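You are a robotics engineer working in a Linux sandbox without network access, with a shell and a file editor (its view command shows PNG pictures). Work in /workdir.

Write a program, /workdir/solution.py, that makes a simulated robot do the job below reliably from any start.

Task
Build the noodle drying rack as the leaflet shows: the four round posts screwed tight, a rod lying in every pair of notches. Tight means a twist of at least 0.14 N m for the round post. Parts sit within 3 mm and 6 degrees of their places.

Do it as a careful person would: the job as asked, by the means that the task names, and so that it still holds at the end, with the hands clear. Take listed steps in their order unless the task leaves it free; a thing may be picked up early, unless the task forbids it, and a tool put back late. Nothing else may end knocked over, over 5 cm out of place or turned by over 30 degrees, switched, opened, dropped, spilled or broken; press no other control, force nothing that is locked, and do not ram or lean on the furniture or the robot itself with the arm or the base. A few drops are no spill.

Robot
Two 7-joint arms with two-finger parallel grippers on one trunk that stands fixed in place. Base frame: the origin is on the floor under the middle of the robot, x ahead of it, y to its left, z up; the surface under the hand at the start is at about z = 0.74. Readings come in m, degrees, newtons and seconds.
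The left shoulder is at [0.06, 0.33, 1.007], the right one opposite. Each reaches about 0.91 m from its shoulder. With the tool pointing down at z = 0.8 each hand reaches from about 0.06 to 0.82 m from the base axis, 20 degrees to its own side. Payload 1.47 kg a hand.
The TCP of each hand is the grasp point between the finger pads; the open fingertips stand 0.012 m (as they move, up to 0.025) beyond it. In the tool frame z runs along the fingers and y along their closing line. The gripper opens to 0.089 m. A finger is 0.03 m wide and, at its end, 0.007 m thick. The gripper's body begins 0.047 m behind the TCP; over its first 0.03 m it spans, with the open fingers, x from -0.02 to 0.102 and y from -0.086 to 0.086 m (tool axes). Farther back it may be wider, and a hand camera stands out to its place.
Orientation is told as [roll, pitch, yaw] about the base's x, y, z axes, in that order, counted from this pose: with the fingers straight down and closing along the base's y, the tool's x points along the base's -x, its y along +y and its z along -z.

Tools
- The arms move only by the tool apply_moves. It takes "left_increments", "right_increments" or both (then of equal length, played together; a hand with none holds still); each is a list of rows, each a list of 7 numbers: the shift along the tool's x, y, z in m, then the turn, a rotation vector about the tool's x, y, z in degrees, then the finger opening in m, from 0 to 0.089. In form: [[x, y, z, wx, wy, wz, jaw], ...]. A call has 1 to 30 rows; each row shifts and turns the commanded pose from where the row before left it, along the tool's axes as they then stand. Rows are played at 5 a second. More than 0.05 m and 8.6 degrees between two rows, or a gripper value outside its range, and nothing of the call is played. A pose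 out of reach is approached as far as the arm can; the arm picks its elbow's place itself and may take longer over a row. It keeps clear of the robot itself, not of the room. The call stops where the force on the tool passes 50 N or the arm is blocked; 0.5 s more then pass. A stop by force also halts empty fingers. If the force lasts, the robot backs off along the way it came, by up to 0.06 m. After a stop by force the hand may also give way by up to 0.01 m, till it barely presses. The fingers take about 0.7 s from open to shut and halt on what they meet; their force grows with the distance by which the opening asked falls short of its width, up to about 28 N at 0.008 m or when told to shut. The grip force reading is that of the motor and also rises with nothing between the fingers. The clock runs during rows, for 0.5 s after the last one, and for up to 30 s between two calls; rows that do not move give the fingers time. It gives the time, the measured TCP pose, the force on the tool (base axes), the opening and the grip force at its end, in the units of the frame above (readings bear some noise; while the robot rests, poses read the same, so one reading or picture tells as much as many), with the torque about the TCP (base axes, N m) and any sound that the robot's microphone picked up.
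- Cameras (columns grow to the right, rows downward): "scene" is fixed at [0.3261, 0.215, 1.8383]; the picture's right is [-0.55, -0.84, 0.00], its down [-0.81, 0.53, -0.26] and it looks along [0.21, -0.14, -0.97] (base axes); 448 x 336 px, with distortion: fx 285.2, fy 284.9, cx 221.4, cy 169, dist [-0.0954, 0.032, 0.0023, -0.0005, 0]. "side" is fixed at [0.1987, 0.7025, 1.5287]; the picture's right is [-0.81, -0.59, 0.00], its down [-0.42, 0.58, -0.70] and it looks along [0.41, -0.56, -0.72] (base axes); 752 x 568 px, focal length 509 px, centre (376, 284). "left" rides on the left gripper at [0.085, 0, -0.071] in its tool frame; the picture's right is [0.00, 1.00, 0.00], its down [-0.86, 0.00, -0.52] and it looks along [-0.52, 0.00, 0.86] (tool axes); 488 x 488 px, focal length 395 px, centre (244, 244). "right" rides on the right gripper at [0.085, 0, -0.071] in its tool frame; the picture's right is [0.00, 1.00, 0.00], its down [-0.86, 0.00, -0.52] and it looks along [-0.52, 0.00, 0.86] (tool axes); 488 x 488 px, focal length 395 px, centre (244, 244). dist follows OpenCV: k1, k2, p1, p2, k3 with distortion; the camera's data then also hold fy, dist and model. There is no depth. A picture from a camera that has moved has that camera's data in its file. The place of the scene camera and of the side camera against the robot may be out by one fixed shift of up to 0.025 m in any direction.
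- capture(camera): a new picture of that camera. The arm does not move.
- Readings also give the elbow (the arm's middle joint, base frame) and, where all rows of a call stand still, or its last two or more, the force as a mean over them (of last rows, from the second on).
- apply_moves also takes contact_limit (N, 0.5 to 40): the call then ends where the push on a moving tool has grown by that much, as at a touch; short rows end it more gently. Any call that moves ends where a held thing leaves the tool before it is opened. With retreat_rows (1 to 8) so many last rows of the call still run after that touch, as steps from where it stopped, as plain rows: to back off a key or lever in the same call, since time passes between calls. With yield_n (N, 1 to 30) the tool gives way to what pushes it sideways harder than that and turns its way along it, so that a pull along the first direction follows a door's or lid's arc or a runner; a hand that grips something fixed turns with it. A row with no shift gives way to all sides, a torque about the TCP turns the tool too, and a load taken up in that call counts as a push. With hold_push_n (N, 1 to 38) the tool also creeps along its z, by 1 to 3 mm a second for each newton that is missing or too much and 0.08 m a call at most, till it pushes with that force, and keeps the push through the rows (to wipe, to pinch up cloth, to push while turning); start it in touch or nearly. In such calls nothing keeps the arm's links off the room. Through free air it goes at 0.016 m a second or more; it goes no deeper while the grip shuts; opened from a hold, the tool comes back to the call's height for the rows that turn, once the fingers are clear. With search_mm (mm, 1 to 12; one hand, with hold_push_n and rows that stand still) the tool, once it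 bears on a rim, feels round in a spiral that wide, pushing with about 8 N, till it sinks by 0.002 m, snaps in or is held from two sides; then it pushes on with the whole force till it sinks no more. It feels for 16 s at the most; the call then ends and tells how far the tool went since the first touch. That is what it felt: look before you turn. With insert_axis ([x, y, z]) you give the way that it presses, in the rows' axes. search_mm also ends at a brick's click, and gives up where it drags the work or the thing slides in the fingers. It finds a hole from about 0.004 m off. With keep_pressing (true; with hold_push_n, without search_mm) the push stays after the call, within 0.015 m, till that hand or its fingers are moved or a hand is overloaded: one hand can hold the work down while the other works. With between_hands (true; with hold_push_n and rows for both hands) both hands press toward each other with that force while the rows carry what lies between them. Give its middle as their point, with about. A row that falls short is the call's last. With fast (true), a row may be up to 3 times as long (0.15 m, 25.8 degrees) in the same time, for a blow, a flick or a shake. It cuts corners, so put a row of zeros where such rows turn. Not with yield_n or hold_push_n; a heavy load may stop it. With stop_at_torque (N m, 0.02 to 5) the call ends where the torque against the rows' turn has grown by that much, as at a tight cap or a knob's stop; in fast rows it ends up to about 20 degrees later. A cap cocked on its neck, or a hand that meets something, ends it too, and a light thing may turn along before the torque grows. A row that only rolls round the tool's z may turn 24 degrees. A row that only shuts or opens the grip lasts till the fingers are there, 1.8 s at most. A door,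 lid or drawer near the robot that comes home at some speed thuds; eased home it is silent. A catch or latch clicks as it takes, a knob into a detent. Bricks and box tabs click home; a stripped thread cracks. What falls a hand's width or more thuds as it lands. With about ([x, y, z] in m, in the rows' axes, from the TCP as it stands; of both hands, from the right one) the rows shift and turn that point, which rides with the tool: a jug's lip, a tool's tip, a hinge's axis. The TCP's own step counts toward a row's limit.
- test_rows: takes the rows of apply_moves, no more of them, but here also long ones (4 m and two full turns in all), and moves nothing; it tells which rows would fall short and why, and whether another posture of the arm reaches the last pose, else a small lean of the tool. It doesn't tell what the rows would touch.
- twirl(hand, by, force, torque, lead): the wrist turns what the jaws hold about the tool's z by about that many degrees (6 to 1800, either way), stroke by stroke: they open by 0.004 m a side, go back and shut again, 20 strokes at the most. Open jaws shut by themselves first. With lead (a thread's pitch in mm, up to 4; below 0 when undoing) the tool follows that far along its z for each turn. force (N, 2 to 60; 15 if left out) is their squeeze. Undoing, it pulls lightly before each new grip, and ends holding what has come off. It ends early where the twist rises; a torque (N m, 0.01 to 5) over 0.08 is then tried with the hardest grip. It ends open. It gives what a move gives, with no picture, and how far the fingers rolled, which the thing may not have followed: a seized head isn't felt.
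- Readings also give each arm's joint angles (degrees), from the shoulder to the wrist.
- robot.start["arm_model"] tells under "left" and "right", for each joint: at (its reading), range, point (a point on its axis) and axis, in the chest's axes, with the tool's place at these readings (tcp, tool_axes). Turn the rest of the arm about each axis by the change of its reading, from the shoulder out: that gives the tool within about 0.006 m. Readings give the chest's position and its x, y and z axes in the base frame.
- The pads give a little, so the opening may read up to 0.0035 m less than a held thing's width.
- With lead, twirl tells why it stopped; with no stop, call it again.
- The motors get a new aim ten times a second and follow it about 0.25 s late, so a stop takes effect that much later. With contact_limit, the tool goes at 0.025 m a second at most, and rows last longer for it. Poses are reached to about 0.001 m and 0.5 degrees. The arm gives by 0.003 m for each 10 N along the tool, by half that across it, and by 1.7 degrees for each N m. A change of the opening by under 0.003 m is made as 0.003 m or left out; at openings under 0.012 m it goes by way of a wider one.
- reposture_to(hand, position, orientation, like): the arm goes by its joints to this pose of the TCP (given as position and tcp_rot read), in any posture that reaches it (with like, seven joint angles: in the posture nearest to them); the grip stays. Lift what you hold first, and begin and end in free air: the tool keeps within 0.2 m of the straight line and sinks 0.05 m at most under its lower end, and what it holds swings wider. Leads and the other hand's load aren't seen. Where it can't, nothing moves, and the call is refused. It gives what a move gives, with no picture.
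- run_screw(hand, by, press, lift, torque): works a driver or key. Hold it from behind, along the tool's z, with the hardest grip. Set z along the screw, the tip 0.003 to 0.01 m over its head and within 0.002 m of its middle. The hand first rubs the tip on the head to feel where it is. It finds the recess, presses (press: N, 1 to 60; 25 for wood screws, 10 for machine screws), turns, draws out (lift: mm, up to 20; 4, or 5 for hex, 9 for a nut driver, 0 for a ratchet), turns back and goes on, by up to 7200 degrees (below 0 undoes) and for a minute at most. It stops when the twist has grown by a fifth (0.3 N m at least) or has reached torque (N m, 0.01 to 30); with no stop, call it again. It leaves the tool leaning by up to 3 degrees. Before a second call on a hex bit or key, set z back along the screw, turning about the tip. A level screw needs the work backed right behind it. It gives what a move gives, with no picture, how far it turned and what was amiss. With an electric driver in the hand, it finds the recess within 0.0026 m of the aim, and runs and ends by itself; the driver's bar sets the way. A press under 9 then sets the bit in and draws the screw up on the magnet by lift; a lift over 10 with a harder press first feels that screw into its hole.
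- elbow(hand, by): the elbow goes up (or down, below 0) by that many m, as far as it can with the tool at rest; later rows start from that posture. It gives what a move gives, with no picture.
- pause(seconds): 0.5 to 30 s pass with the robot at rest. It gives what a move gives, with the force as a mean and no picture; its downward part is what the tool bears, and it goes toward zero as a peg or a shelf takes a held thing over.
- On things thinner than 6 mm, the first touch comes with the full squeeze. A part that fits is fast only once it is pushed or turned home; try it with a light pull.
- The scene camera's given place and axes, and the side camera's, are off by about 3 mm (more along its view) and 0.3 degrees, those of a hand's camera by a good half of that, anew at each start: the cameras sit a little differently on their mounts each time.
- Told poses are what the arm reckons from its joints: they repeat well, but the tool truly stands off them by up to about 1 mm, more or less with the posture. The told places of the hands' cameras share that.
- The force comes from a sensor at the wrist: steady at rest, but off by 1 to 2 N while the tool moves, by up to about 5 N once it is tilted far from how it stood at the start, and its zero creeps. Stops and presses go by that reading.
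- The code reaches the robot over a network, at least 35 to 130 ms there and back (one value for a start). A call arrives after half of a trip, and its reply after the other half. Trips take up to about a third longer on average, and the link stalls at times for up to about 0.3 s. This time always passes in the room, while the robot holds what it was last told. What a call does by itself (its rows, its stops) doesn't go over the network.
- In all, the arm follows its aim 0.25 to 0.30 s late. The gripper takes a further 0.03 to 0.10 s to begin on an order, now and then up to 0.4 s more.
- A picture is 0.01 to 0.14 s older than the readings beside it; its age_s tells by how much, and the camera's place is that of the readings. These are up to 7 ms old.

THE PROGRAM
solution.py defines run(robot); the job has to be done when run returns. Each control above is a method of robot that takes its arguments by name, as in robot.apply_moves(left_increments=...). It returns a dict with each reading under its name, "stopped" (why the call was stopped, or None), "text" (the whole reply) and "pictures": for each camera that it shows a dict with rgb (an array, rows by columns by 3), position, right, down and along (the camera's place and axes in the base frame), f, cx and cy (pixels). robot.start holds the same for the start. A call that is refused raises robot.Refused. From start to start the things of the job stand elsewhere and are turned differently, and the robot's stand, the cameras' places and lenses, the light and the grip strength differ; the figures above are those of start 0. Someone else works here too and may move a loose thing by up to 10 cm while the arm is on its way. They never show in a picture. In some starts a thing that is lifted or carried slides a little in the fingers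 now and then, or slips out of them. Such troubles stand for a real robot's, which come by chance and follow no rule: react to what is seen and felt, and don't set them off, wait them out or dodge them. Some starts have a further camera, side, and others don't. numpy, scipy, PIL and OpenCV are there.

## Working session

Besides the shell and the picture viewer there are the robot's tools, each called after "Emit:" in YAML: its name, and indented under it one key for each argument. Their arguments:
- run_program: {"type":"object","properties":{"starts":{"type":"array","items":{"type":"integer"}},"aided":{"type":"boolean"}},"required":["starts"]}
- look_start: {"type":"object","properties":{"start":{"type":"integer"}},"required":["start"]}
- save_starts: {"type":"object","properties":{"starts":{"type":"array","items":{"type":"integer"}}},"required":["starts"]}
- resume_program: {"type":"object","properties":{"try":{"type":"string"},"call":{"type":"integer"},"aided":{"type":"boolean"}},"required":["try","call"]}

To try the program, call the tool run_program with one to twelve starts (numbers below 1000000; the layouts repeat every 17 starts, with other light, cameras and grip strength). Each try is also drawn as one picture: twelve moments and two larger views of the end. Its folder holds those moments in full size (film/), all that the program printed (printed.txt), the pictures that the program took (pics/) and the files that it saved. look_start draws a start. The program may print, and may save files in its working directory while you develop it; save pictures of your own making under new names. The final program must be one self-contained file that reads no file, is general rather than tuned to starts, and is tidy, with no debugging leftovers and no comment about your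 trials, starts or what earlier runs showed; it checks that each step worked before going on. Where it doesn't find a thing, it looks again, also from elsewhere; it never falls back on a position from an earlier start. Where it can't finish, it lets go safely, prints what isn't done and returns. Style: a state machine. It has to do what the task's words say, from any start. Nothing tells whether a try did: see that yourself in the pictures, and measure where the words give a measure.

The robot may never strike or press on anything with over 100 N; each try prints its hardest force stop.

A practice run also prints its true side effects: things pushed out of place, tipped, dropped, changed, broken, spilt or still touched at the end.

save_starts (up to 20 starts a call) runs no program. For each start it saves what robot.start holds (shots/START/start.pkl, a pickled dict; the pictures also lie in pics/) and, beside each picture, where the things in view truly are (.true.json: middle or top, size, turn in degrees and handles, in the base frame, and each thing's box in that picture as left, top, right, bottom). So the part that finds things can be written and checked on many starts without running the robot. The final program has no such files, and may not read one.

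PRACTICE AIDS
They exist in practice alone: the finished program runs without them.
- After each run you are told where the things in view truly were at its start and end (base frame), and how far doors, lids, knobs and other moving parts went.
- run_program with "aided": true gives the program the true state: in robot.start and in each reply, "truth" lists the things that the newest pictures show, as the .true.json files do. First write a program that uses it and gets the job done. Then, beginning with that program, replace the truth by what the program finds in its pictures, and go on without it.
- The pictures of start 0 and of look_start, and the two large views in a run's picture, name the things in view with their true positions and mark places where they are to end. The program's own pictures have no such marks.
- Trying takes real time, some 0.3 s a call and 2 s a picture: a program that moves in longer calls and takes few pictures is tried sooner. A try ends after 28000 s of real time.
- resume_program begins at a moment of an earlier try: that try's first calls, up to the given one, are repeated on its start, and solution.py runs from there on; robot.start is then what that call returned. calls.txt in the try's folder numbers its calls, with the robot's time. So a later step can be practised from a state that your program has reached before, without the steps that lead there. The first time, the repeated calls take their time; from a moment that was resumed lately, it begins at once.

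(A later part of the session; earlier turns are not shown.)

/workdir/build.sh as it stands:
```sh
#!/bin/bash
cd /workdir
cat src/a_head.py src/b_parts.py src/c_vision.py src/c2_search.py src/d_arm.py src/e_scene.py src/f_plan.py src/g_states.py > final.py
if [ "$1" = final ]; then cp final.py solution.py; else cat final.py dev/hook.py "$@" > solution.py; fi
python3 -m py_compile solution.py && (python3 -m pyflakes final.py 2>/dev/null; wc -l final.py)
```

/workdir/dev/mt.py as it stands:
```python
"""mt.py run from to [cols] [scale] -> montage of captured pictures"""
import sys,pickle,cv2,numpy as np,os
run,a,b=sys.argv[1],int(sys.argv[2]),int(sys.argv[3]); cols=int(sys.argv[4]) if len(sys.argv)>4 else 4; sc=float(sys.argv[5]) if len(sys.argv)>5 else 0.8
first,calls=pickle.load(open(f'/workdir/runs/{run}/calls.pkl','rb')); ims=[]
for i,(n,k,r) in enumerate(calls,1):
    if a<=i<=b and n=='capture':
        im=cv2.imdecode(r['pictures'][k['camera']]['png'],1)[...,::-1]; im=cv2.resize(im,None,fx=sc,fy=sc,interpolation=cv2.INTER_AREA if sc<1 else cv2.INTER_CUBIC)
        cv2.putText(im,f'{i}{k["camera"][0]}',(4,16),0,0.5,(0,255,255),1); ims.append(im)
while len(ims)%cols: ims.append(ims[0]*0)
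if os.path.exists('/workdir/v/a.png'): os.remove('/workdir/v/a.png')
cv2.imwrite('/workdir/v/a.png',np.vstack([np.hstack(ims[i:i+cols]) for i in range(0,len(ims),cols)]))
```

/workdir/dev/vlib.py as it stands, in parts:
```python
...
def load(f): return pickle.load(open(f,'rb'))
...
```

View /workdir/v/a.png

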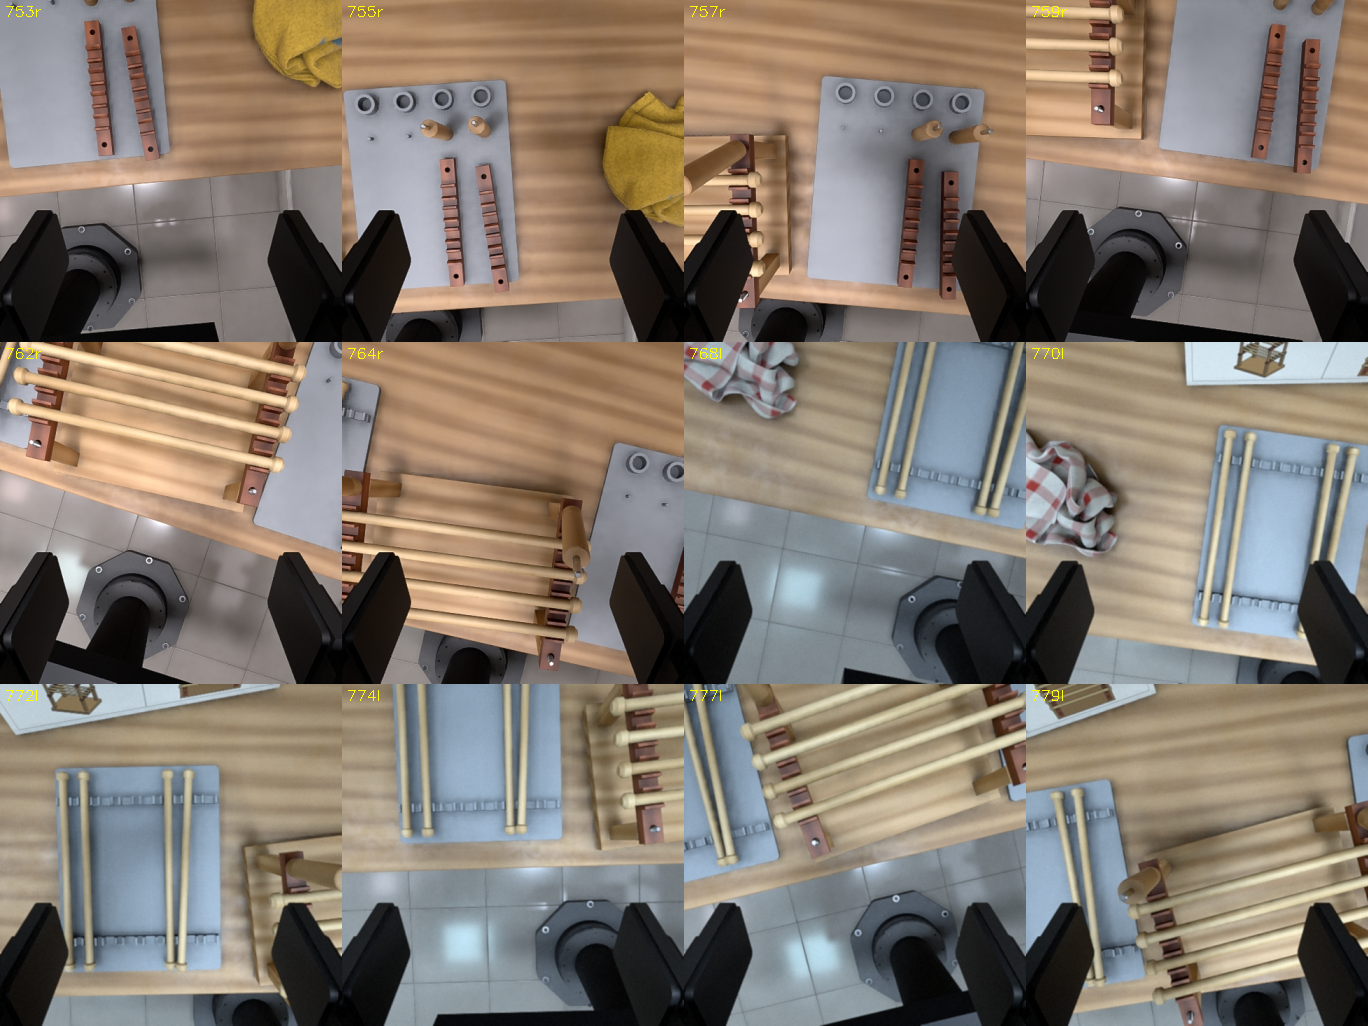

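```bash
cd /workdir; dev/lg 027_start10 787 787 200 | tail -32; dev/lg 027_start10 859 885 200 | tail -50
```

```text
 787 1366.8 fit rod 1 views 4 score 0.55 889 at [0.58 0.033 0.883] d [-0.2 3.8 -0.3] [-0.5 -0.1 -0.2]
 787 1366.8 fit rod 1 views 4 score 0.55 888 at [0.5798 0.0368 0.8827] d [-0. 0.1 0. ] [0. 0. 0.]
 787 1366.8 fit rod 1 views 4 score 0.55 888 at [0.5798 0.0368 0.8827] d [-0. 0.2 -0. ] [-0.2 -0. -0. ]
 787 1366.8 fit rod 1 views 4 score 0.55 888 at [0.5798 0.0371 0.8826] d [0. 0. 0.] [-0. -0. -0.]
 787 1366.8 fit rod 1 views 4 score 0.56 897 at [0.6139 0.0356 0.883 ] d [ 0. 4.6 -0. ] [-0.1 -0. -0.2]
 787 1366.8 fit rod 1 views 4 score 0.56 897 at [0.6139 0.0401 0.883 ] d [-0. 0.1 0. ] [0. 0. 0.]
 787 1366.8 fit rod 1 views 4 score 0.56 888 at [0.6139 0.0401 0.883 ] d [0. 0.2 0.1] [-0.1 -0. -0. ]
 787 1366.8 fit rod 1 views 4 score 0.56 890 at [0.6139 0.0401 0.883 ] d [0. 0.2 0.1] [-0.1 -0. -0. ]
 787 1366.8 fit rod 1 views 4 score 0.51 936 at [0.6478 0.0388 0.883 ] d [-0.1 4.8 -0.1] [-0.2 -0. -0.1]
 787 1366.8 fit rod 1 views 4 score 0.51 936 at [0.6476 0.0435 0.8829] d [-0. 0.1 -0. ] [0. 0. 0.]
 787 1366.8 fit rod 1 views 4 score 0.51 934 at [0.6476 0.0436 0.8829] d [-0. 0.1 -0. ] [-0.2 -0. -0. ]
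 787 1366.8 fit rod 1 views 4 score 0.51 934 at [0.6476 0.0436 0.8829] d [-0. 0.1 -0. ] [-0.2 -0. -0. ]
 787 1366.8 fit rail 1 views 6 score 0.77 1812 at [ 0.5976 -0.3103 0.7604] d [-0.1 0.1 -0.8] [-0. 0.1 -0. ]
 787 1366.8 fit rail 1 views 6 score 0.81 1620 at [ 0.5837 -0.3733 0.76 ] d [-0.1 -0.2 -0.6] [ 0.1 0.1 -0.1]
 787 1366.8 fit rod 1 views 10 score 0.80 846 at [0.6555 0.4391 0.7623] d [ 0.1 0.2 -0.2] [ 0. 0.1 -0. ]
 787 1366.8 fit rod 1 views 10 score 0.80 846 at [0.6556 0.4393 0.7621] d [ 0. 0. -0.] [0. 0. 0.]
 787 1366.8 fit rod 1 views 10 score 0.70 1435 at [0.6555 0.311 0.7631] d [-0.1 0.2 -0.5] [ 0. 0. -0.]
 787 1366.8 fit rod 1 views 10 score 0.70 1435 at [0.6554 0.3112 0.7626] d [ 0. -0. -0.] [0. 0. 0.]
 787 1366.8 fit rod 1 views 10 score 0.77 705 at [0.6553 0.4712 0.7618] d [-0.1 0.1 0. ] [ 0. 0.1 -0. ]
 787 1366.8 fit rod 1 views 10 score 0.77 704 at [0.6552 0.4714 0.7619] d [ 0. -0. 0.] [0. 0. 0.]
 787 1366.8 fit round post 1 views 6 score 0.86 170 at [ 0.7397 -0.3701 0.8118] d [-0.1 0.1 -0.5] [-0.1 0. -0. ]
 787 1366.8 fit round post 1 views 6 score 0.91 188 at [ 0.7396 -0.3101 0.8119] d [-0.1 0.1 -0.5] [-0.1 -0.1 0. ]
 787 1366.8 fit rod 1 views 10 score 0.78 1598 at [0.6557 0.2867 0.7662] d [-0.1 0.2 -0.3] [-0. -0. -0.]
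 787 1366.8 fit rod 1 views 10 score 0.78 1598 at [0.6556 0.2868 0.7659] d [-0. 0. -0.] [0. 0. 0.]
 787 1366.8 fit round post 1 views 10 score 0.19 241 at [ 0.694 -0.0816 0.94 ] d [ 0.2 -0.6 0.9] [-0.2 -0.2 0. ]
 787 1366.8 fit round post 1 views 10 score 0.13 297 at [ 0.5248 -0.0988 0.94 ] d [-5.1 -0.7 -0.1] [-0.4 0.5 0. ]
 787 1366.8 fit round post 1 views 10 score 0.18 381 at [0.4995 0.1499 0.94 ] d [-3.4 -1.9 0.5] [-0.2 2. -0. ]
 787 1366.8 searched round post [0.747] 6s []
 787 1366.8 searched round post [0.744 0.766 np.float64(0.883)] 15s []
 787 1366.8 searched round post [0.745 0.766] 17s []
 787 1366.8 PRINT not found: {'round post': 1}
 787 1366.8 SURVEY left step 5 round post at [-0.125 -0.085 0.111]
 859 1518.9 fit round post 1 views 6 score 0.88 312 at [ 0.7397 -0.3699 0.812 ] d [ 0. -0.3 0.7] [-0.2 -0. -0. ]
 859 1518.9 fit round post 1 views 6 score 0.89 317 at [ 0.7396 -0.3101 0.8127] d [ 0.1 -0.1 -0.1] [ 0.1 0.1 -0. ]
 859 1518.9 fit rod 1 views 10 score 0.76 1635 at [0.6557 0.2868 0.7656] d [-0.2 0. 0.4] [-0. 0. -0.]
 859 1518.9 fit rod 1 views 10 score 0.76 1635 at [0.6555 0.2868 0.766 ] d [-0. -0. 0.] [0. 0. 0.]
 859 1518.9 fit round post 1 views 10 score 0.17 263 at [ 0.6938 -0.0819 0.94 ] d [ 0.7 -0.8 0.4] [-0.1 -0.1 0. ]
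 859 1518.9 fit round post 1 views 10 score 0.14 304 at [ 0.5247 -0.099 0.94 ] d [-4.8 -0.8 -0.1] [-0.3 0.4 0. ]
 859 1518.9 fit round post 1 views 10 score 0.17 409 at [0.4996 0.1498 0.94 ] d [-3.7 -1.9 1. ] [-0.4 1.8 0. ]
 859 1518.9 searched round post [0.747] 5s []
 859 1518.9 searched round post [0.744 0.766 np.float64(0.883)] 13s []
 859 1518.9 searched round post [0.745 0.766] 16s [np.float64(0.52) np.float64(0.47)]
 859 1518.9 PRINT not found: {'round post': 1}
 859 1518.9 PRINT LOST round post
 859 1518.9 SHIFT_BASE left step 5 round post at [-0.125 -0.085 0.111]
 859 1518.9 CHOOSE left step 5 round post at [-0.125 -0.085 0.111]
 860 1552.7 l 16 p [0.3613 0.4705 1.1094] [5.3 14.3 -159.3] F [-0.7 0.0 1.5] T [0.02 -0.05 0.0] w 0.0889 j [ 7 -24 9] 
 861 1554.9 reposture left [0.3606 0.4706 1.1095] [5.1 14.4 -159.3] [-26.4 -39.4 -2.4 131.7 5.7 74.2 -9.3] 
 862 1554.9 APPROACH right step 5 round post at [-0.125 -0.085 0.111]
 862 1554.9 plan right [ 0.7397 -0.3103 0.8126] cost 5.0 lean [7.9827 0.5319] [7.221 3.3917] grip [-0.011 0. 0.0922] CARRY
 863 1558.9 r 13 p [0.737 -0.3121 0.9123] [0.3 7.8 -175.5] F [-0.8 0.3 -0.8] T [-0.08 -0.14 0.01] w 0.0364 j [-7 13 2] 
 864 1558.9 fit round post 1 views 1 score 0.90 89 at [ 0.7397 -0.3103 0.8126] d [ 0.5 0.1 -0.2] [-0. 0.1 -0. ]
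 864 1558.9 GRASP right step 5 round post at [-0.125 -0.085 0.111]
 865 1563.5 r 19 p [0.7384 -0.3104 0.8418] [0.0 8.1 -175.6] F [-0.8 0.2 -0.9] T [-0.07 -0.14 0.02] w 0.0364 j [-7 12 2] cl4.0 
 866 1563.5 fit round post 1 views 1 score 0.88 89 at [ 0.7402 -0.3101 0.8124] d [-0.3 0.4 -0.1] [-0. -0.1 0. ]
 867 1565.4 r 1 p [0.7385 -0.3103 0.8423] [0.0 8.1 -175.6] F [-0.7 0.2 -0.4] T [-0.07 -0.14 0.01] w 0.022 j [-7 12 3] 
 868 1566.8 r 3 p [0.7384 -0.3101 0.8761] [0.0 8.1 -175.6] F [-0.7 0.3 -1.4] T [-0.09 -0.15 0.02] w 0.022 j [-7 12 2] 
 868 1566.8 CARRY right step 5 round post at [-0.125 -0.085 0.111]
 869 1571.2 r 19 p [0.722 -0.1112 1.017] [0.0 8.0 -155.0] F [-0.2 0.5 -1.3] T [-0.11 -0.07 -0.01] w 0.022 j [11 16 -3] 
 870 1571.2 fit base 12 views 1 score 0.55 302 at [ 0.6938 -0.0819 0.877 ] d [-1.1 0.6 0. ] [ 0. 0. -0.]
 870 1571.2 fit round post 1 views 1 score 0.87 60 at [ 0.7238 -0.1104 1.0031] d [ 0.3 -0.8 -0.6] [0.3 0.2 0. ]
 870 1571.2 fit round post 1 views 1 score 0.88 60 at [ 0.7238 -0.1104 1.0031] d [-0.2 -1. 2.8] [0.4 0. 0. ]
 870 1571.2 fit round post 1 views 1 score 0.88 60 at [ 0.7238 -0.1104 1.0031] d [-0.2 -1. 2.8] [0.4 0. 0. ]
 870 1571.2 SEAT right step 5 round post at [-0.125 -0.085 0.111]
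 871 1575.2 r 16 p [0.6922 -0.0821 0.9883] [0.0 8.5 -155.1] F [2.6 0.3 -0.3] T [-0.03 -0.25 0.0] w 0.022 j [ 9 20 2] cl8.0 
 872 1577.8 r 10 p [0.6921 -0.0814 0.974] [-0.2 8.5 -155.1] F [1.5 0.5 5.3] T [-0.04 0.0 -0.02] w 0.022 j [ 9 20 3] cl8.0 
 873 1580.2 r 3 p [0.6923 -0.0816 0.9741] [-0.2 8.5 -155.1] F [-0.5 0.3 -0.6] T [-0.07 -0.11 0.01] w 0.0364 j [ 9 20 3] 
 874 1581.6 r 4 p [0.6865 -0.0828 0.993] [0.5 8.0 -154.5] F [-0.7 0.3 -0.9] T [-0.1 -0.14 0.0] w 0.0364 j [ 9 20 2] 
 875 1582.4 r 1 p [0.6876 -0.083 0.9984] [0.4 8.3 -155.1] F [-0.5 -0.2 -0.9] T [0.0 -0.12 0.01] w 0.0364 j [ 9 20 3] 
 876 1583.9 r 4 p [0.6867 -0.0829 1.043] [0.4 8.3 -155.1] F [-0.9 0.3 -0.6] T [-0.09 -0.16 0.0] w 0.0364 j [11 20 2] 
 876 1583.9 CHECK right step 5 round post at [-0.125 -0.085 0.111]
 877 1583.9 fit round post 1 views 1 score 0.73 89 at [ 0.6938 -0.0819 0.9442] d [-1.1 0.9 0.1] [-0.1 -0.2 -0. ]
 877 1583.9 CHOOSE right step 5 round post at [-0.125 -0.085 0.111]
 877 1583.9 TIGHTEN right step 5 round post at [-0.125 -0.085 0.111]
 878 1585.0 r 1 p [0.6923 -0.0826 1.0439] [0.2 8.0 -158.8] F [-0.5 0.4 -0.9] T [-0.1 -0.11 0.01] w 0.0364 j [12 19 5] 
 879 1585.0 fit round post 1 views 1 score 0.77 89 at [ 0.6938 -0.0819 0.9442] d [-1.3 1.2 0.2] [ 0.1 -0.1 0. ]
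 880 1589.8 r 20 p [0.691 -0.0816 0.9717] [0.2 8.0 -158.8] F [-0.8 0.3 -1.3] T [-0.07 -0.17 0.01] w 0.0364 j [10 18 6] cl4.0 
 881 1592.3 r 10 p [0.6922 -0.0822 0.9718] [-0.2 8.0 -86.4] F [-0.5 0.3 -1.0] T [-0.06 -0.09 0.0] w 0.0364 j [ 4 31 -67] 
 882 1594.0 r 1 p [0.6921 -0.0824 0.972] [-0.2 8.1 -86.5] F [-0.2 0.5 -0.6] T [-0.08 -0.08 0.0] w 0.022 j [ 4 31 -67] 
 883 1599.0 r 18 p [0.6916 -0.0787 0.9716] [0.2 8.1 129.5] F [-0.9 0.0 -1.1] T [-0.1 -0.13 0.03] w 0.022 j [24 2 76] st 
 884 1600.0 r 1 p [0.6916 -0.0788 0.9716] [0.2 8.0 129.5] F [-0.8 0.6 -0.8] T [-0.14 -0.13 0.02] w 0.0367 j [24 2 76] 
 885 1604.4 r 19 p [0.6926 -0.0831 0.9715] [-0.2 7.9 -86.6] F [-0.6 0.3 -0.6] T [-0.06 -0.11 0.0] w 0.0367 j [ 4 32 -66] 
```

```bash
cd /workdir; python dev/mt.py 027_start10 853 879 4 0.8
```

```text
(no output)
```

View /workdir/v/a.png

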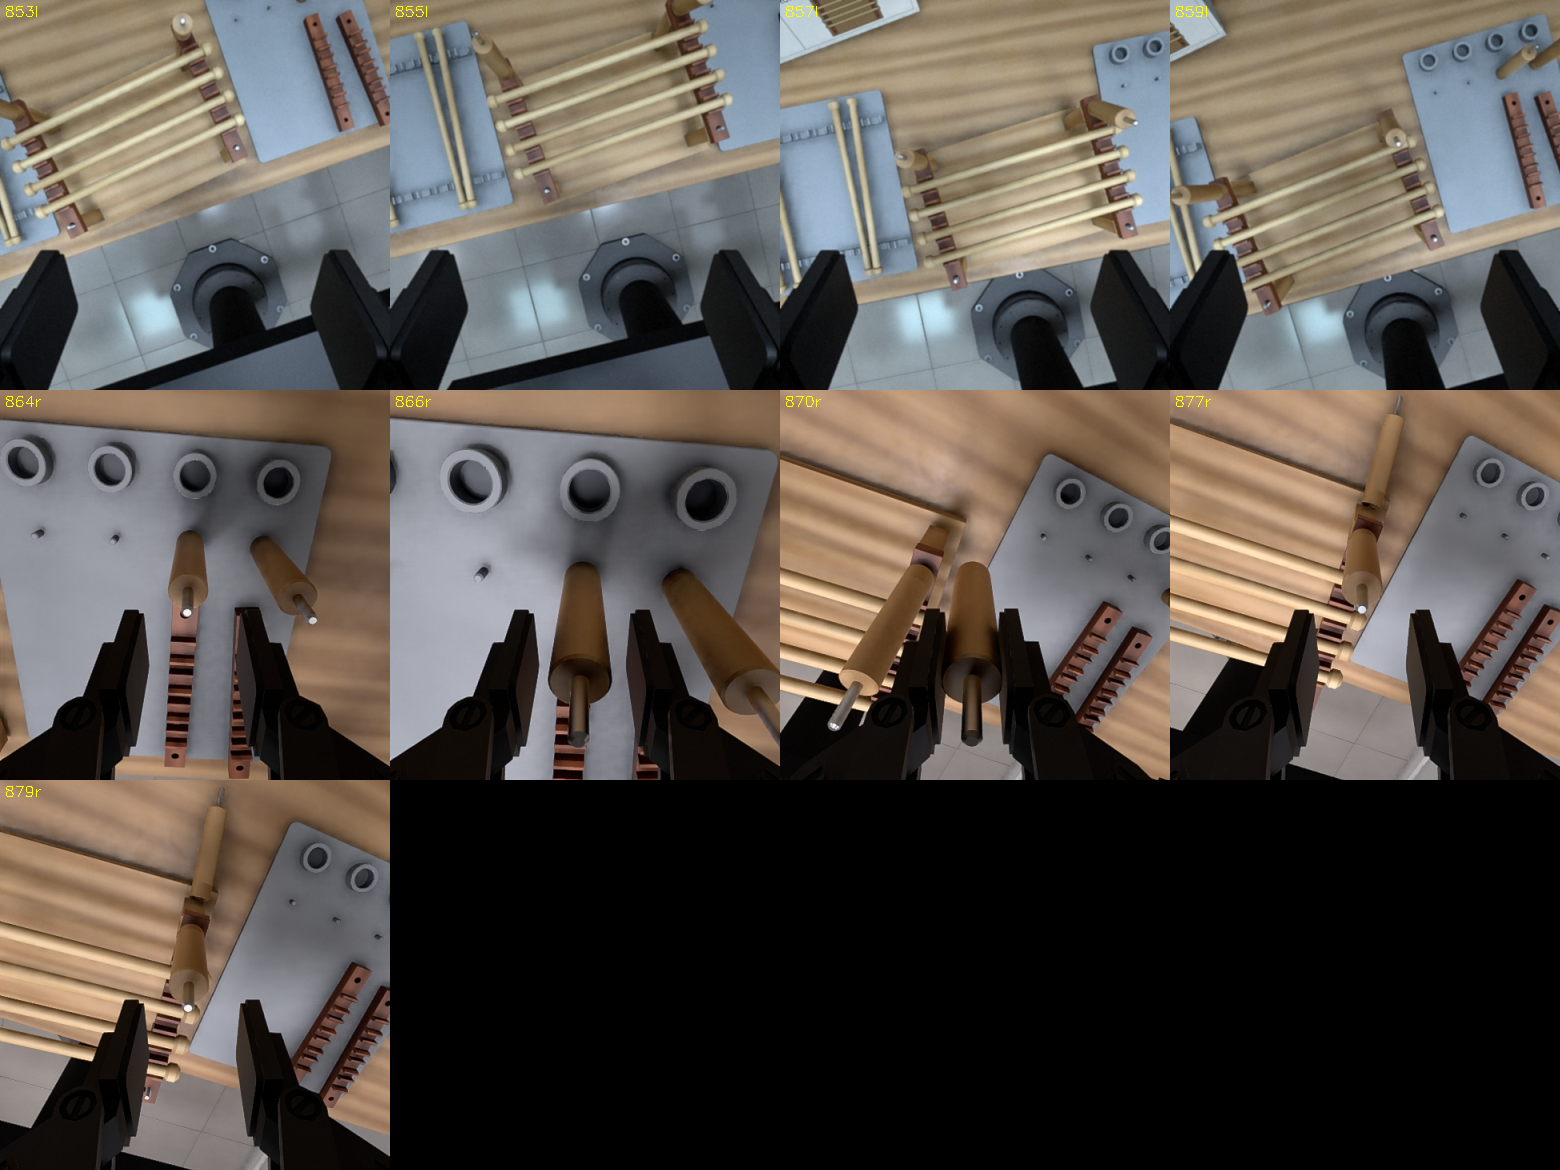

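```bash
cd /workdir; python dev/mt.py 027_start13 1190 1201 3 0.9; ls dev/ts_027*
```

```text
dev/ts_027_start15_120.pkl
dev/ts_027_start15_207.pkl
dev/ts_027_start15_274.pkl
dev/ts_027_start15_52.pkl
dev/ts_027_start7_122.pkl
dev/ts_027_start7_282.pkl
dev/ts_027_start7_326.pkl
dev/ts_027_start7_52.pkl
```

View /workdir/v/a.png

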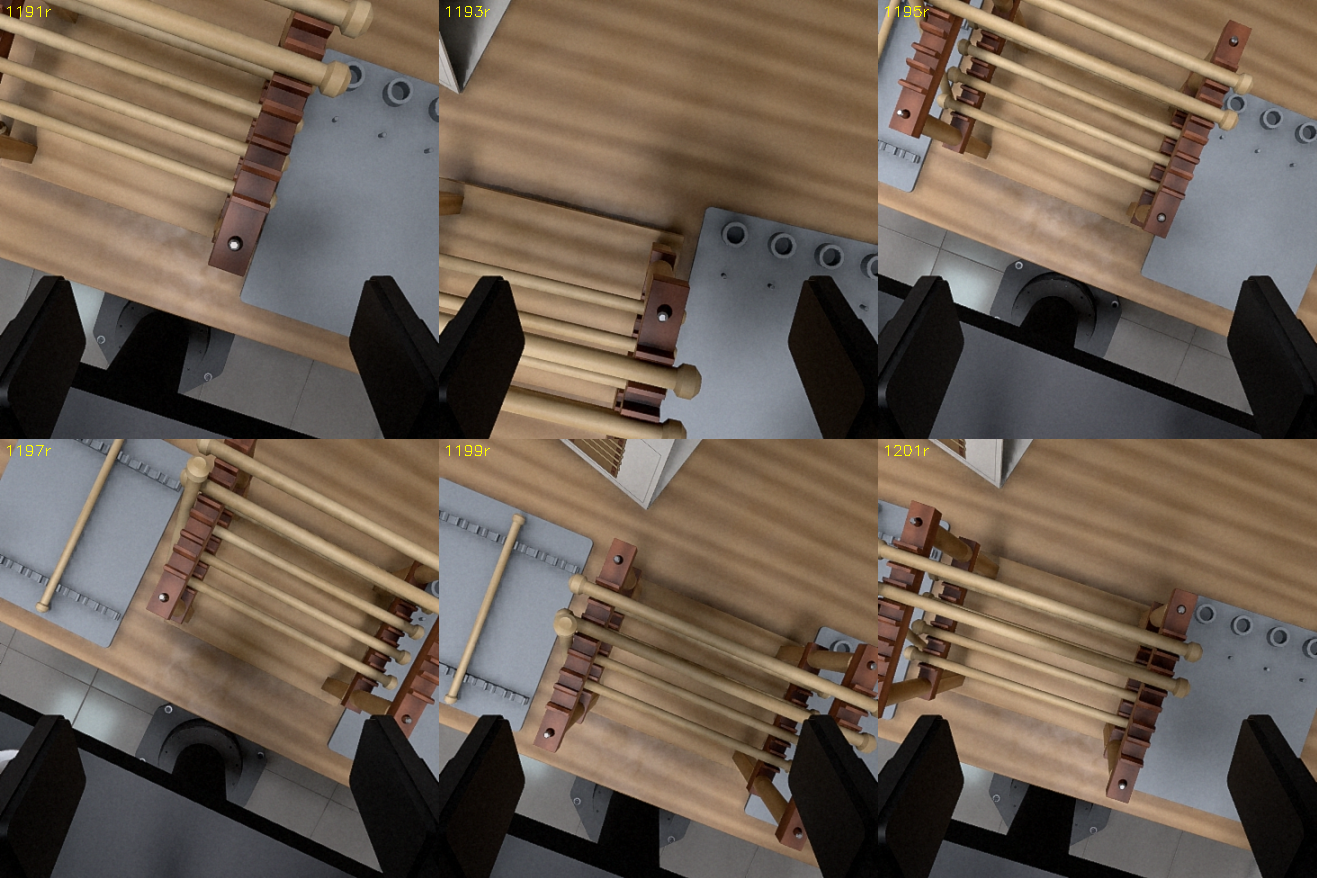

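```bash
cd /workdir; dev/lg 027_start14 684 690 200 | grep -v " fit " | tail -20; grep -n "PRINT\|CHOOSE\|plan\|SURVEY" runs/027_start14/log.txt | awk -F: '$1>1140' | cut -c1-210; python dev/mt.py 027_start14 676 688 3 0.9
```

```text
 684 1303.6 l 4 p [0.5669 0.098 1.2116] [-0.1 27.9 168.2] F [-0.6 -0.6 0.5] T [0.12 -0.02 0.03] w 0.0888 j [28 0 17] 
 686 1305.1 l 4 p [0.5684 -0.0262 1.2108] [-0.2 27.9 163.2] F [-0.8 -0.4 0.9] T [0.1 -0.05 0.01] w 0.0888 j [34 6 24] 
 687 1305.1 searched round post [0.747] 4s []
 687 1305.1 searched round post [0.744 0.766 np.float64(0.883)] 13s [np.float64(0.51) np.float64(0.5) np.float64(0.46)]
 687 1305.1 searched round post [0.745 0.766] 15s [np.float64(0.6) np.float64(0.56) np.float64(0.55) np.float64(0.51) np.float64(0.49) np.float64(0.49) np.float64(0.47) np.float64(0.47) np.float64(0.4
 687 1305.1 found round post [ 0.5895 -0.1339 0.7745] axis [-0.958 0.0952 0.2704] x [0.2739 0.0255 0.9614] 0.60
 687 1305.1 SHIFT_BASE left step 5 round post at [0.125 0.085 0.111]
 687 1305.1 CHOOSE left step 5 round post at [0.125 0.085 0.111]
 688 1339.8 l 16 p [0.3628 0.4708 1.1103] [5.1 14.3 -159.6] F [-1.3 -0.9 1.1] T [0.15 -0.14 0.02] w 0.0888 j [ 10 -25 10] 
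 689 1342.2 reposture left [0.3625 0.4708 1.1098] [5.1 14.5 -159.6] [-26.6 -39.1 -2.3 131.5 5.9 74.1 -9.7] 
 690 1342.2 APPROACH right step 5 round post at [0.125 0.085 0.111]
 690 1342.2 plan right [ 0.7389 -0.3702 0.812 ] cost 4.4 lean [7.9991 0.2032] [4.6816 6.3704] grip [-0.0109 0. 0.0922] CARRY
1141: 647  1253.9 PRINT DROP round post at [ 0.6103 -0.04    1.0668] edge 0.446
1143: 648  1255.1 PRINT stopped while trying to bring it over its place and look at both: dropped on purpose
1146: 649  1256.1 PRINT a round post slipped out of the fingers
1149: 651  1259.1 SURVEY right step 5, round post at [0.125, 0.085, 0.111] on the base
1228: 687  1305.1 CHOOSE left step 5, round post at [0.125, 0.085, 0.111] on the base
1232: 690  1342.2     plan right [ 0.7389 -0.3702  0.812 ] cost 4.4 lean [7.9991 0.2032] [4.6816 6.3704] grip [-0.0109  0.      0.0922] CARRY
1259: 705  1374.8 CHOOSE right step 5, round post at [0.125, 0.085, 0.111] on the base
1323: 762  1513.0 CHOOSE right step 5, round post at [0.125, 0.085, 0.111] on the base
1324: 762  1513.0 PRINT step 5, round post at [-0.125, 0.085, 0.111] on the base: no way to get a part there
1325: 762  1513.0 SURVEY right step 5, round post at [-0.125, 0.085, 0.111] on the base
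1398: 797  1555.6 CHOOSE left step 5, round post at [-0.125, 0.085, 0.111] on the base
1402: 800  1587.5     plan right [ 0.6263 -0.1308  0.7524] cost 4.0 lean [-3.2496 23.779 ] [-3.2496 23.779 ] grip [-0.0053 -0.0142  0.0327] SHOVE
1411: 806  1604.6 SURVEY right step 5, round post at [-0.125, 0.085, 0.111] on the base
1484: 842  1647.5 CHOOSE left step 5, round post at [-0.125, 0.085, 0.111] on the base
1488: 845  1675.3     plan right [ 0.6462 -0.1279  0.7547] cost 3.8 lean [-2.9694 23.8156] [-2.9694 23.8156] grip [-0.0061 -0.0143  0.031 ] SHOVE
1496: 850  1691.5 SURVEY right step 5, round post at [-0.125, 0.085, 0.111] on the base
1570: 886  1741.2 CHOOSE left step 5, round post at [-0.125, 0.085, 0.111] on the base
1574: 889  1777.5     plan right [ 0.6603 -0.127   0.7528] cost 3.9 lean [-3.0387 23.8069] [-3.0387 23.8069] grip [-0.006  -0.014   0.0311] SHOVE
1582: 894  1791.8 SURVEY right step 5, round post at [-0.125, 0.085, 0.111] on the base
1657: 930  1842.2 CHOOSE left step 5, round post at [-0.125, 0.085, 0.111] on the base
1661: 933  1878.6     plan right [ 0.6668 -0.1262  0.7545] cost 3.8 lean [-2.7711 23.8395] [-2.7711 23.8395] grip [-0.0063 -0.0142  0.0305] SHOVE
1669: 938  1895.8 SURVEY right step 5, round post at [-0.125, 0.085, 0.111] on the base
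1742: 974  1942.6 CHOOSE left step 5, round post at [-0.125, 0.085, 0.111] on the base
1743: 974  1942.6 PRINT step 5, round post at [-0.125, 0.085, 0.111] on the base: no way to get a part there
1744: 974  1942.6 SURVEY left step 5, round post at [-0.125, 0.085, 0.111] on the base
1820:1011  2015.4 CHOOSE right step 5, round post at [-0.125, 0.085, 0.111] on the base
1824:1013  2045.0 PRINT not done: step 4, rod at [0.0, -0.051, 0.117] on the base is out of its place
```

View /workdir/v/a.png

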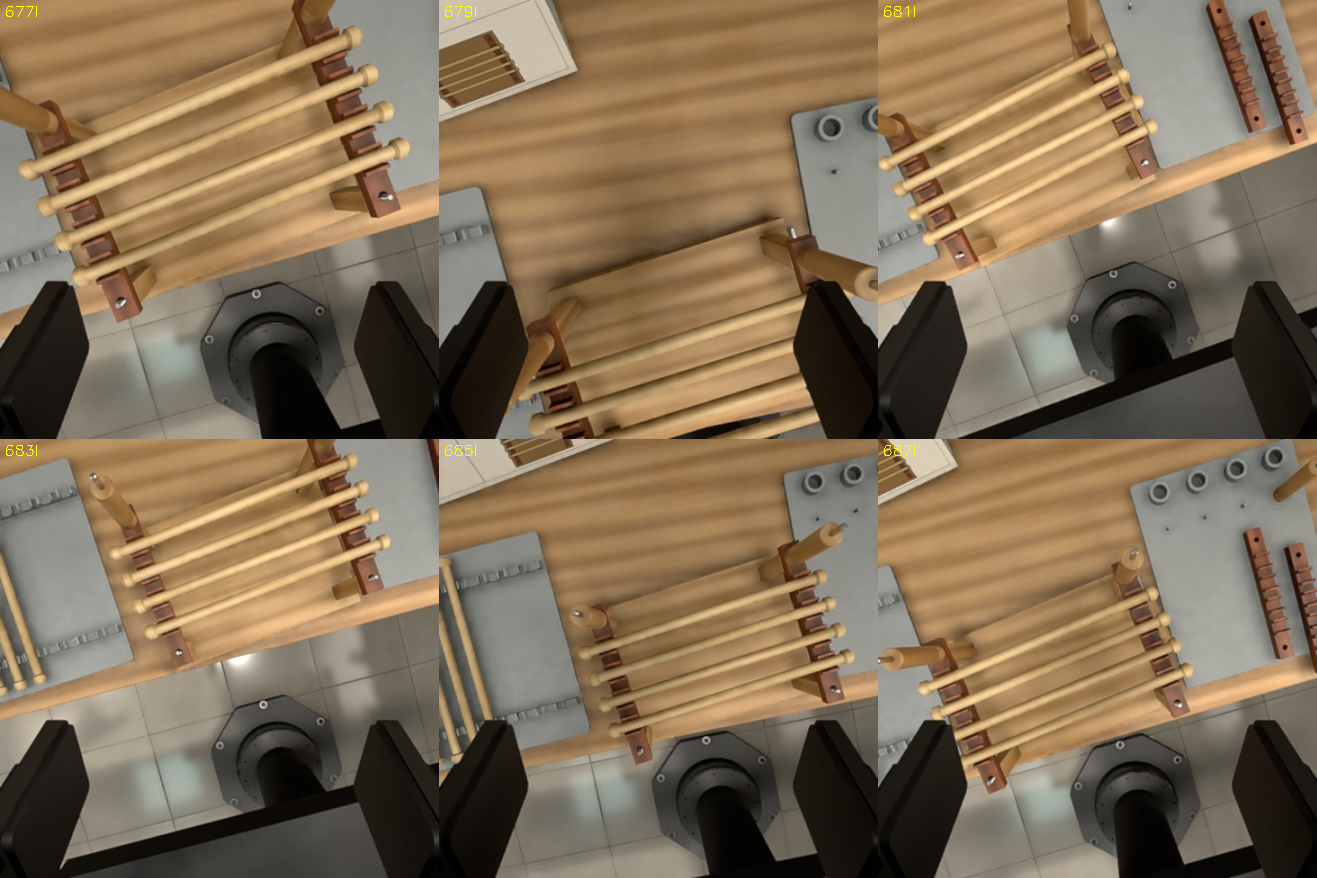

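```bash
cd /workdir; dev/lg 027_start14 800 806 220 | grep -v "fit rod\|fit rail"; dev/lg 027_start14 845 850 220| grep -v "fit rod\|fit rail"; dev/lg 027_start14 889 894 220| grep -v "fit rod\|fit rail"; grep "found round" runs/027_start14/log.txt | tail -7; python - <<'E'
import pickle,cv2,numpy as np,os
first,calls=pickle.load(open('/workdir/runs/027_start14/calls.pkl','rb')); ims=[]
for i in (802,847,891,935,946,948):
    for j in range(i,i+3):
        n,k,r=calls[j-1]
        if n=='capture':
            im=np.ascontiguousarray(cv2.imdecode(r['pictures'][k['camera']]['png'],1)[...,::-1]); cv2.putText(im,str(j),(4,16),0,0.5,(0,255,255),1); ims.append(im); break
while len(ims)%3: ims.append(ims[0]*0)
os.remove('v/a.png'); cv2.imwrite('v/a.png',np.vstack([np.hstack(ims[i:i+3]) for i in range(0,len(ims),3)]))
E
```

```text
 800 1587.5 APPROACH right step 5 round post at [-0.125 0.085 0.111]
 800 1587.5 plan right [ 0.6263 -0.1308 0.7524] cost 4.0 lean [-3.2496 23.779 ] [-3.2496 23.779 ] grip [-0.0053 -0.0142 0.0327] SHOVE
 801 1590.8 r 13 p [0.5527 -0.1582 0.8492] [0.1 -23.9 97.6] F [0.2 0.8 1.0] T [-0.17 -0.01 0.03] w 0.0 j [-13 26 79] 
 802 1590.8 fit round post 1 views 1 score 0.82 59 at [ 0.6263 -0.1308 0.7524] d [ 0.2 -2.4 0.3] [-0. 0.2 -2.4]
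 802 1590.8 SHOVE right step 5 round post at [-0.125 0.085 0.111]
 803 1595.4 r 19 p [0.5522 -0.1593 0.779] [0.0 -23.9 95.4] F [0.1 0.8 0.8] T [-0.14 -0.01 0.03] w 0.0 j [-14 27 78] cl4.0 
 804 1599.4 r 17 p [0.6181 -0.1499 0.7799] [-0.1 -24.4 96.5] F [-0.5 0.5 1.6] T [-0.16 -0.04 0.02] w 0.0 j [-9 23 81] cl8.0 
 805 1602.8 r 16 p [0.6654 -0.1441 0.7796] [0.2 -23.9 97.4] F [-0.3 0.0 2.0] T [-0.12 0.01 0.04] w 0.0 j [-6 20 83] cl8.0 TOUCH 14
 806 1604.6 r 6 p [0.666 -0.1443 0.8492] [0.2 -23.9 97.4] F [0.1 0.9 0.7] T [-0.16 -0.01 0.02] w 0.0 j [-6 21 85] 
 806 1604.6 SURVEY right step 5 round post at [-0.125 0.085 0.111]
 845 1675.3 APPROACH right step 5 round post at [-0.125 0.085 0.111]
 845 1675.3 plan right [ 0.6462 -0.1279 0.7547] cost 3.8 lean [-2.9694 23.8156] [-2.9694 23.8156] grip [-0.0061 -0.0143 0.031 ] SHOVE
 846 1678.8 r 14 p [0.573 -0.1546 0.8492] [0.2 -24.0 96.9] F [0.6 0.6 1.2] T [-0.16 0.05 0.06] w 0.0 j [-12 25 81] 
 847 1678.8 fit round post 1 views 1 score 0.92 53 at [ 0.6462 -0.1279 0.7547] d [-0.1 -4.4 -0.3] [-0. 0.1 -2.5]
 847 1678.8 SHOVE right step 5 round post at [-0.125 0.085 0.111]
 848 1683.5 r 19 p [0.5705 -0.1567 0.7792] [0.1 -24.0 94.8] F [0.5 0.6 1.3] T [-0.15 0.06 0.06] w 0.0 j [-12 26 80] cl4.0 
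 849 1689.7 r 28 p [0.6803 -0.1419 0.7799] [0.1 -24.0 96.9] F [0.3 0.6 2.1] T [-0.13 0.03 0.05] w 0.0 j [-4 20 84] cl8.0 
 850 1691.5 r 6 p [0.6802 -0.1425 0.8495] [-0.1 -23.9 97.2] F [0.3 0.5 1.0] T [-0.13 0.02 0.04] w 0.0 j [-5 20 86] 
 850 1691.5 SURVEY right step 5 round post at [-0.125 0.085 0.111]
 889 1777.5 APPROACH right step 5 round post at [-0.125 0.085 0.111]
 889 1777.5 plan right [ 0.6603 -0.127 0.7528] cost 3.9 lean [-3.0387 23.8069] [-3.0387 23.8069] grip [-0.006 -0.014 0.0311] SHOVE
 890 1781.0 r 14 p [0.5863 -0.1543 0.8493] [0.1 -24.0 97.1] F [0.8 0.3 1.9] T [-0.15 0.08 0.07] w 0.0 j [-11 24 81] 
 891 1781.0 fit round post 1 views 1 score 0.86 60 at [ 0.6603 -0.127 0.7528] d [-0.7 -1.6 0.3] [-0. 0.1 -0.9]
 891 1781.0 SHOVE right step 5 round post at [-0.125 0.085 0.111]
 892 1785.6 r 19 p [0.5849 -0.1555 0.7792] [-0.1 -24.0 96.7] F [0.7 0.5 1.6] T [-0.16 0.08 0.07] w 0.0 j [-11 25 79] cl4.0 
 893 1790.0 r 23 p [0.6518 -0.1463 0.7799] [0.1 -24.0 96.7] F [0.6 0.2 1.5] T [-0.12 0.07 0.07] w 0.0 j [-6 21 83] cl8.0 TOUCH 19
 894 1791.8 r 6 p [0.6515 -0.1465 0.8496] [0.0 -24.0 97.1] F [0.5 0.5 1.3] T [-0.16 0.05 0.05] w 0.0 j [-7 21 85] 
 894 1791.8 SURVEY right step 5 round post at [-0.125 0.085 0.111]
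 687  1305.1       found round post [ 0.5895 -0.1339  0.7745] axis [-0.958   0.0952  0.2704] x [0.2739 0.0255 0.9614] 0.60
 797  1555.6       found round post [ 0.6263 -0.1308  0.7524] axis [0.9906 0.1354 0.0181] x [-0.0179 -0.0025  0.9998] 0.68
 842  1647.5       found round post [ 0.6462 -0.1279  0.7547] axis [0.992  0.1237 0.0257] x [-0.0255 -0.0032  0.9997] 0.68
 886  1741.2       found round post [ 0.6603 -0.127   0.7528] axis [ 0.9919  0.1266 -0.0028] x [0.0028 0.0004 1.    ] 0.67
 930  1842.2       found round post [ 0.6668 -0.1262  0.7545] axis [0.9932 0.1155 0.0139] x [-0.0138 -0.0017  0.9999] 0.65
 974  1942.6       found round post [ 0.7223 -0.1216  0.7511] axis [0.9942 0.1061 0.0151] x [-0.0149 -0.0028  0.9999] 0.61
1011  2015.4       found round post [ 0.7212 -0.1218  0.7568] axis [0.9953 0.0961 0.0099] x [-0.0099 -0.0012  1.    ] 0.62
```

View /workdir/v/a.png

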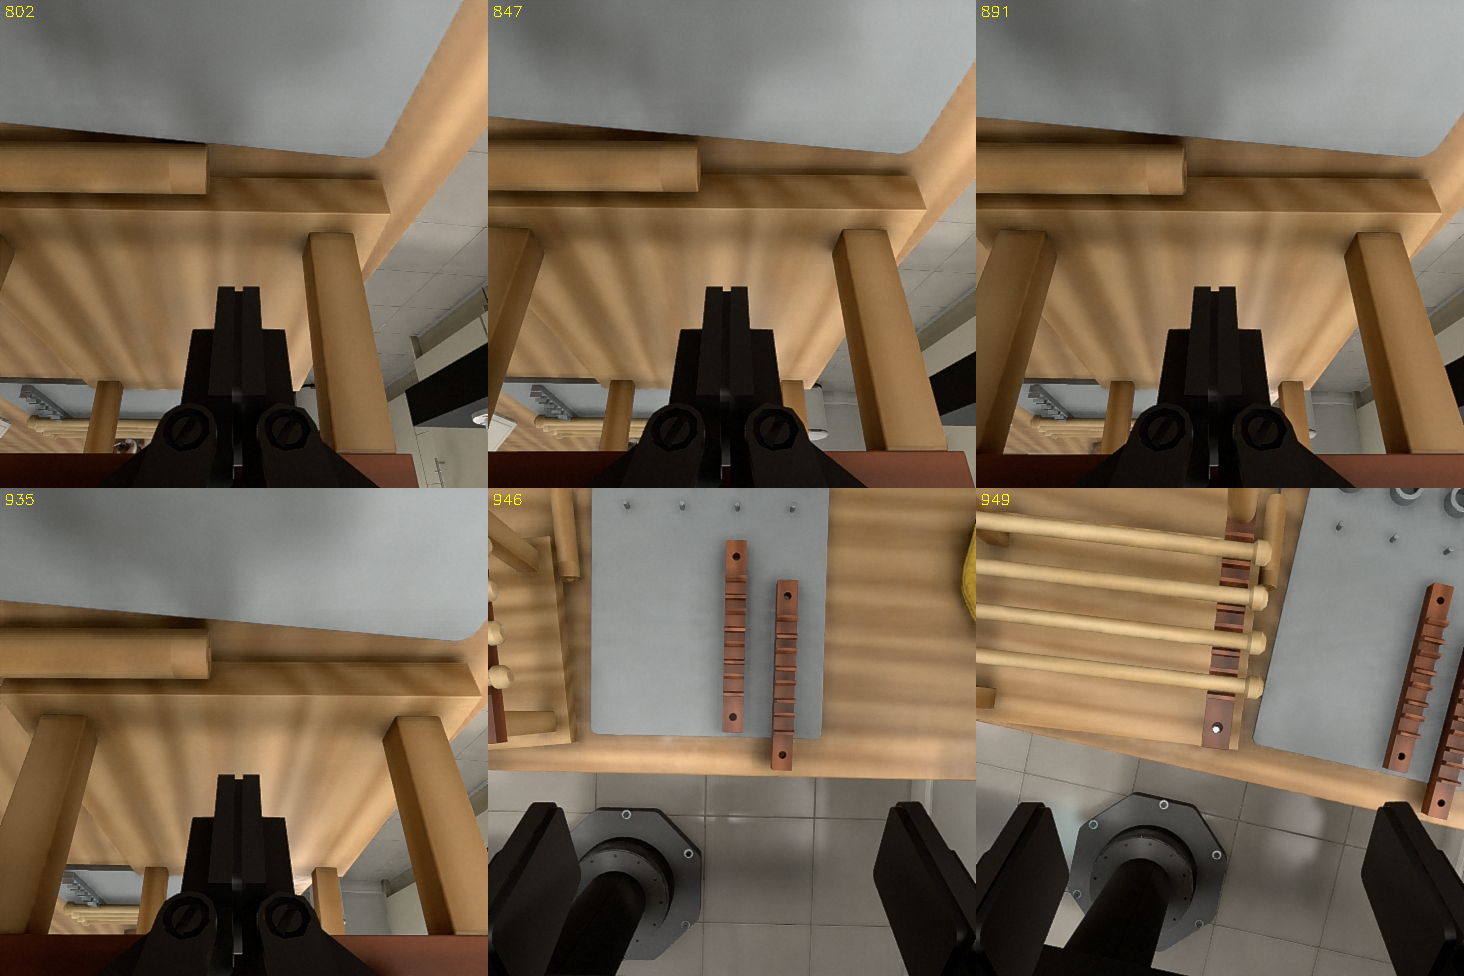

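```bash
cd /workdir; cat dev/vlib.py | head -20; ./build.sh; timeout 500 python dev/sim.py 027_start7_282 3; ls dev/ts_027*
```

```text
import pickle,sys,os,time,glob
for _f in ('a_head','b_parts','c_vision','c2_search','d_arm','e_scene','f_plan','g_states'):
    if os.path.exists(f'/workdir/src/{_f}.py'): exec(compile(open(f'/workdir/src/{_f}.py').read(),_f,'exec'))
np.set_printoptions(precision=4,suppress=True,linewidth=170)
def load(f): return pickle.load(open(f,'rb'))
def mkview(p,mount=np.eye(4),bal=np.ones(3)): return View(p,[fingers(p['tool'],p['width'])],p.get('arm','left'),mount,bal)
def lying(yaw,roll=0): return turn(Z,yaw)@LYING@turn(Z,roll)
def true_parts(T):
    P=[]
    for t in T:
        c=np.array(t['centre'])
        if 'base' in t['name']: P.append(Part(BASE,pose([c[0],c[1],BASE_TOP],turn(Z,t['yaw']))))
        elif 'square' in t['name']:
            P.append(Part(SQUARE_POST,pose([c[0],c[1],TRAY+TENON],turn(Z,t['yaw'])))); P.append(Part(ROUND_POST,pose([c[0]-0.053,c[1],TRAY])))
        elif 'rail' in t['name']:
            R=lying(t['yaw']+90,0 if c[2]>0.755 else 90); P.append(Part(RAIL,pose(c-0.0125*R[:,0],R)))
        elif 'rod' in t['name']: P.append(Part(ROD,pose(c,lying(t['yaw']))))
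    return P
def draw(view,parts,others=(),scale=2,im=None,col=(0,255,0)):
    if im is None: im=cv2.resize(view.colour[:,:,::-1],None,fx=scale,fy=scale,interpolation=cv2.INTER_CUBIC).clip(0,255).astype(np.uint8)
2185 final.py
[('rail', [0.576, -0.063, 0.755], [-1.0, 0.05, -0.0])] [0, 0, 0, 0]
3 SHOVE right rail [ 0.576 -0.063  0.755] -> [ 0.646 -0.066  0.755] lean 24 2s
3 CARRY right rail [ 0.505 -0.26   0.76 ] -> [ 0.558 -0.014  0.872] lean 0 1s
4 CARRY left rod [0.605 0.33  0.762] -> [0.599 0.115 0.883] lean 0 2s
dev/ts_027_start15_120.pkl
dev/ts_027_start15_207.pkl
dev/ts_027_start15_274.pkl
dev/ts_027_start15_482.pkl
dev/ts_027_start15_52.pkl
dev/ts_027_start7_122.pkl
dev/ts_027_start7_282.pkl
dev/ts_027_start7_326.pkl
dev/ts_027_start7_370.pkl
dev/ts_027_start7_52.pkl
dev/ts_027_start7_539.pkl
```

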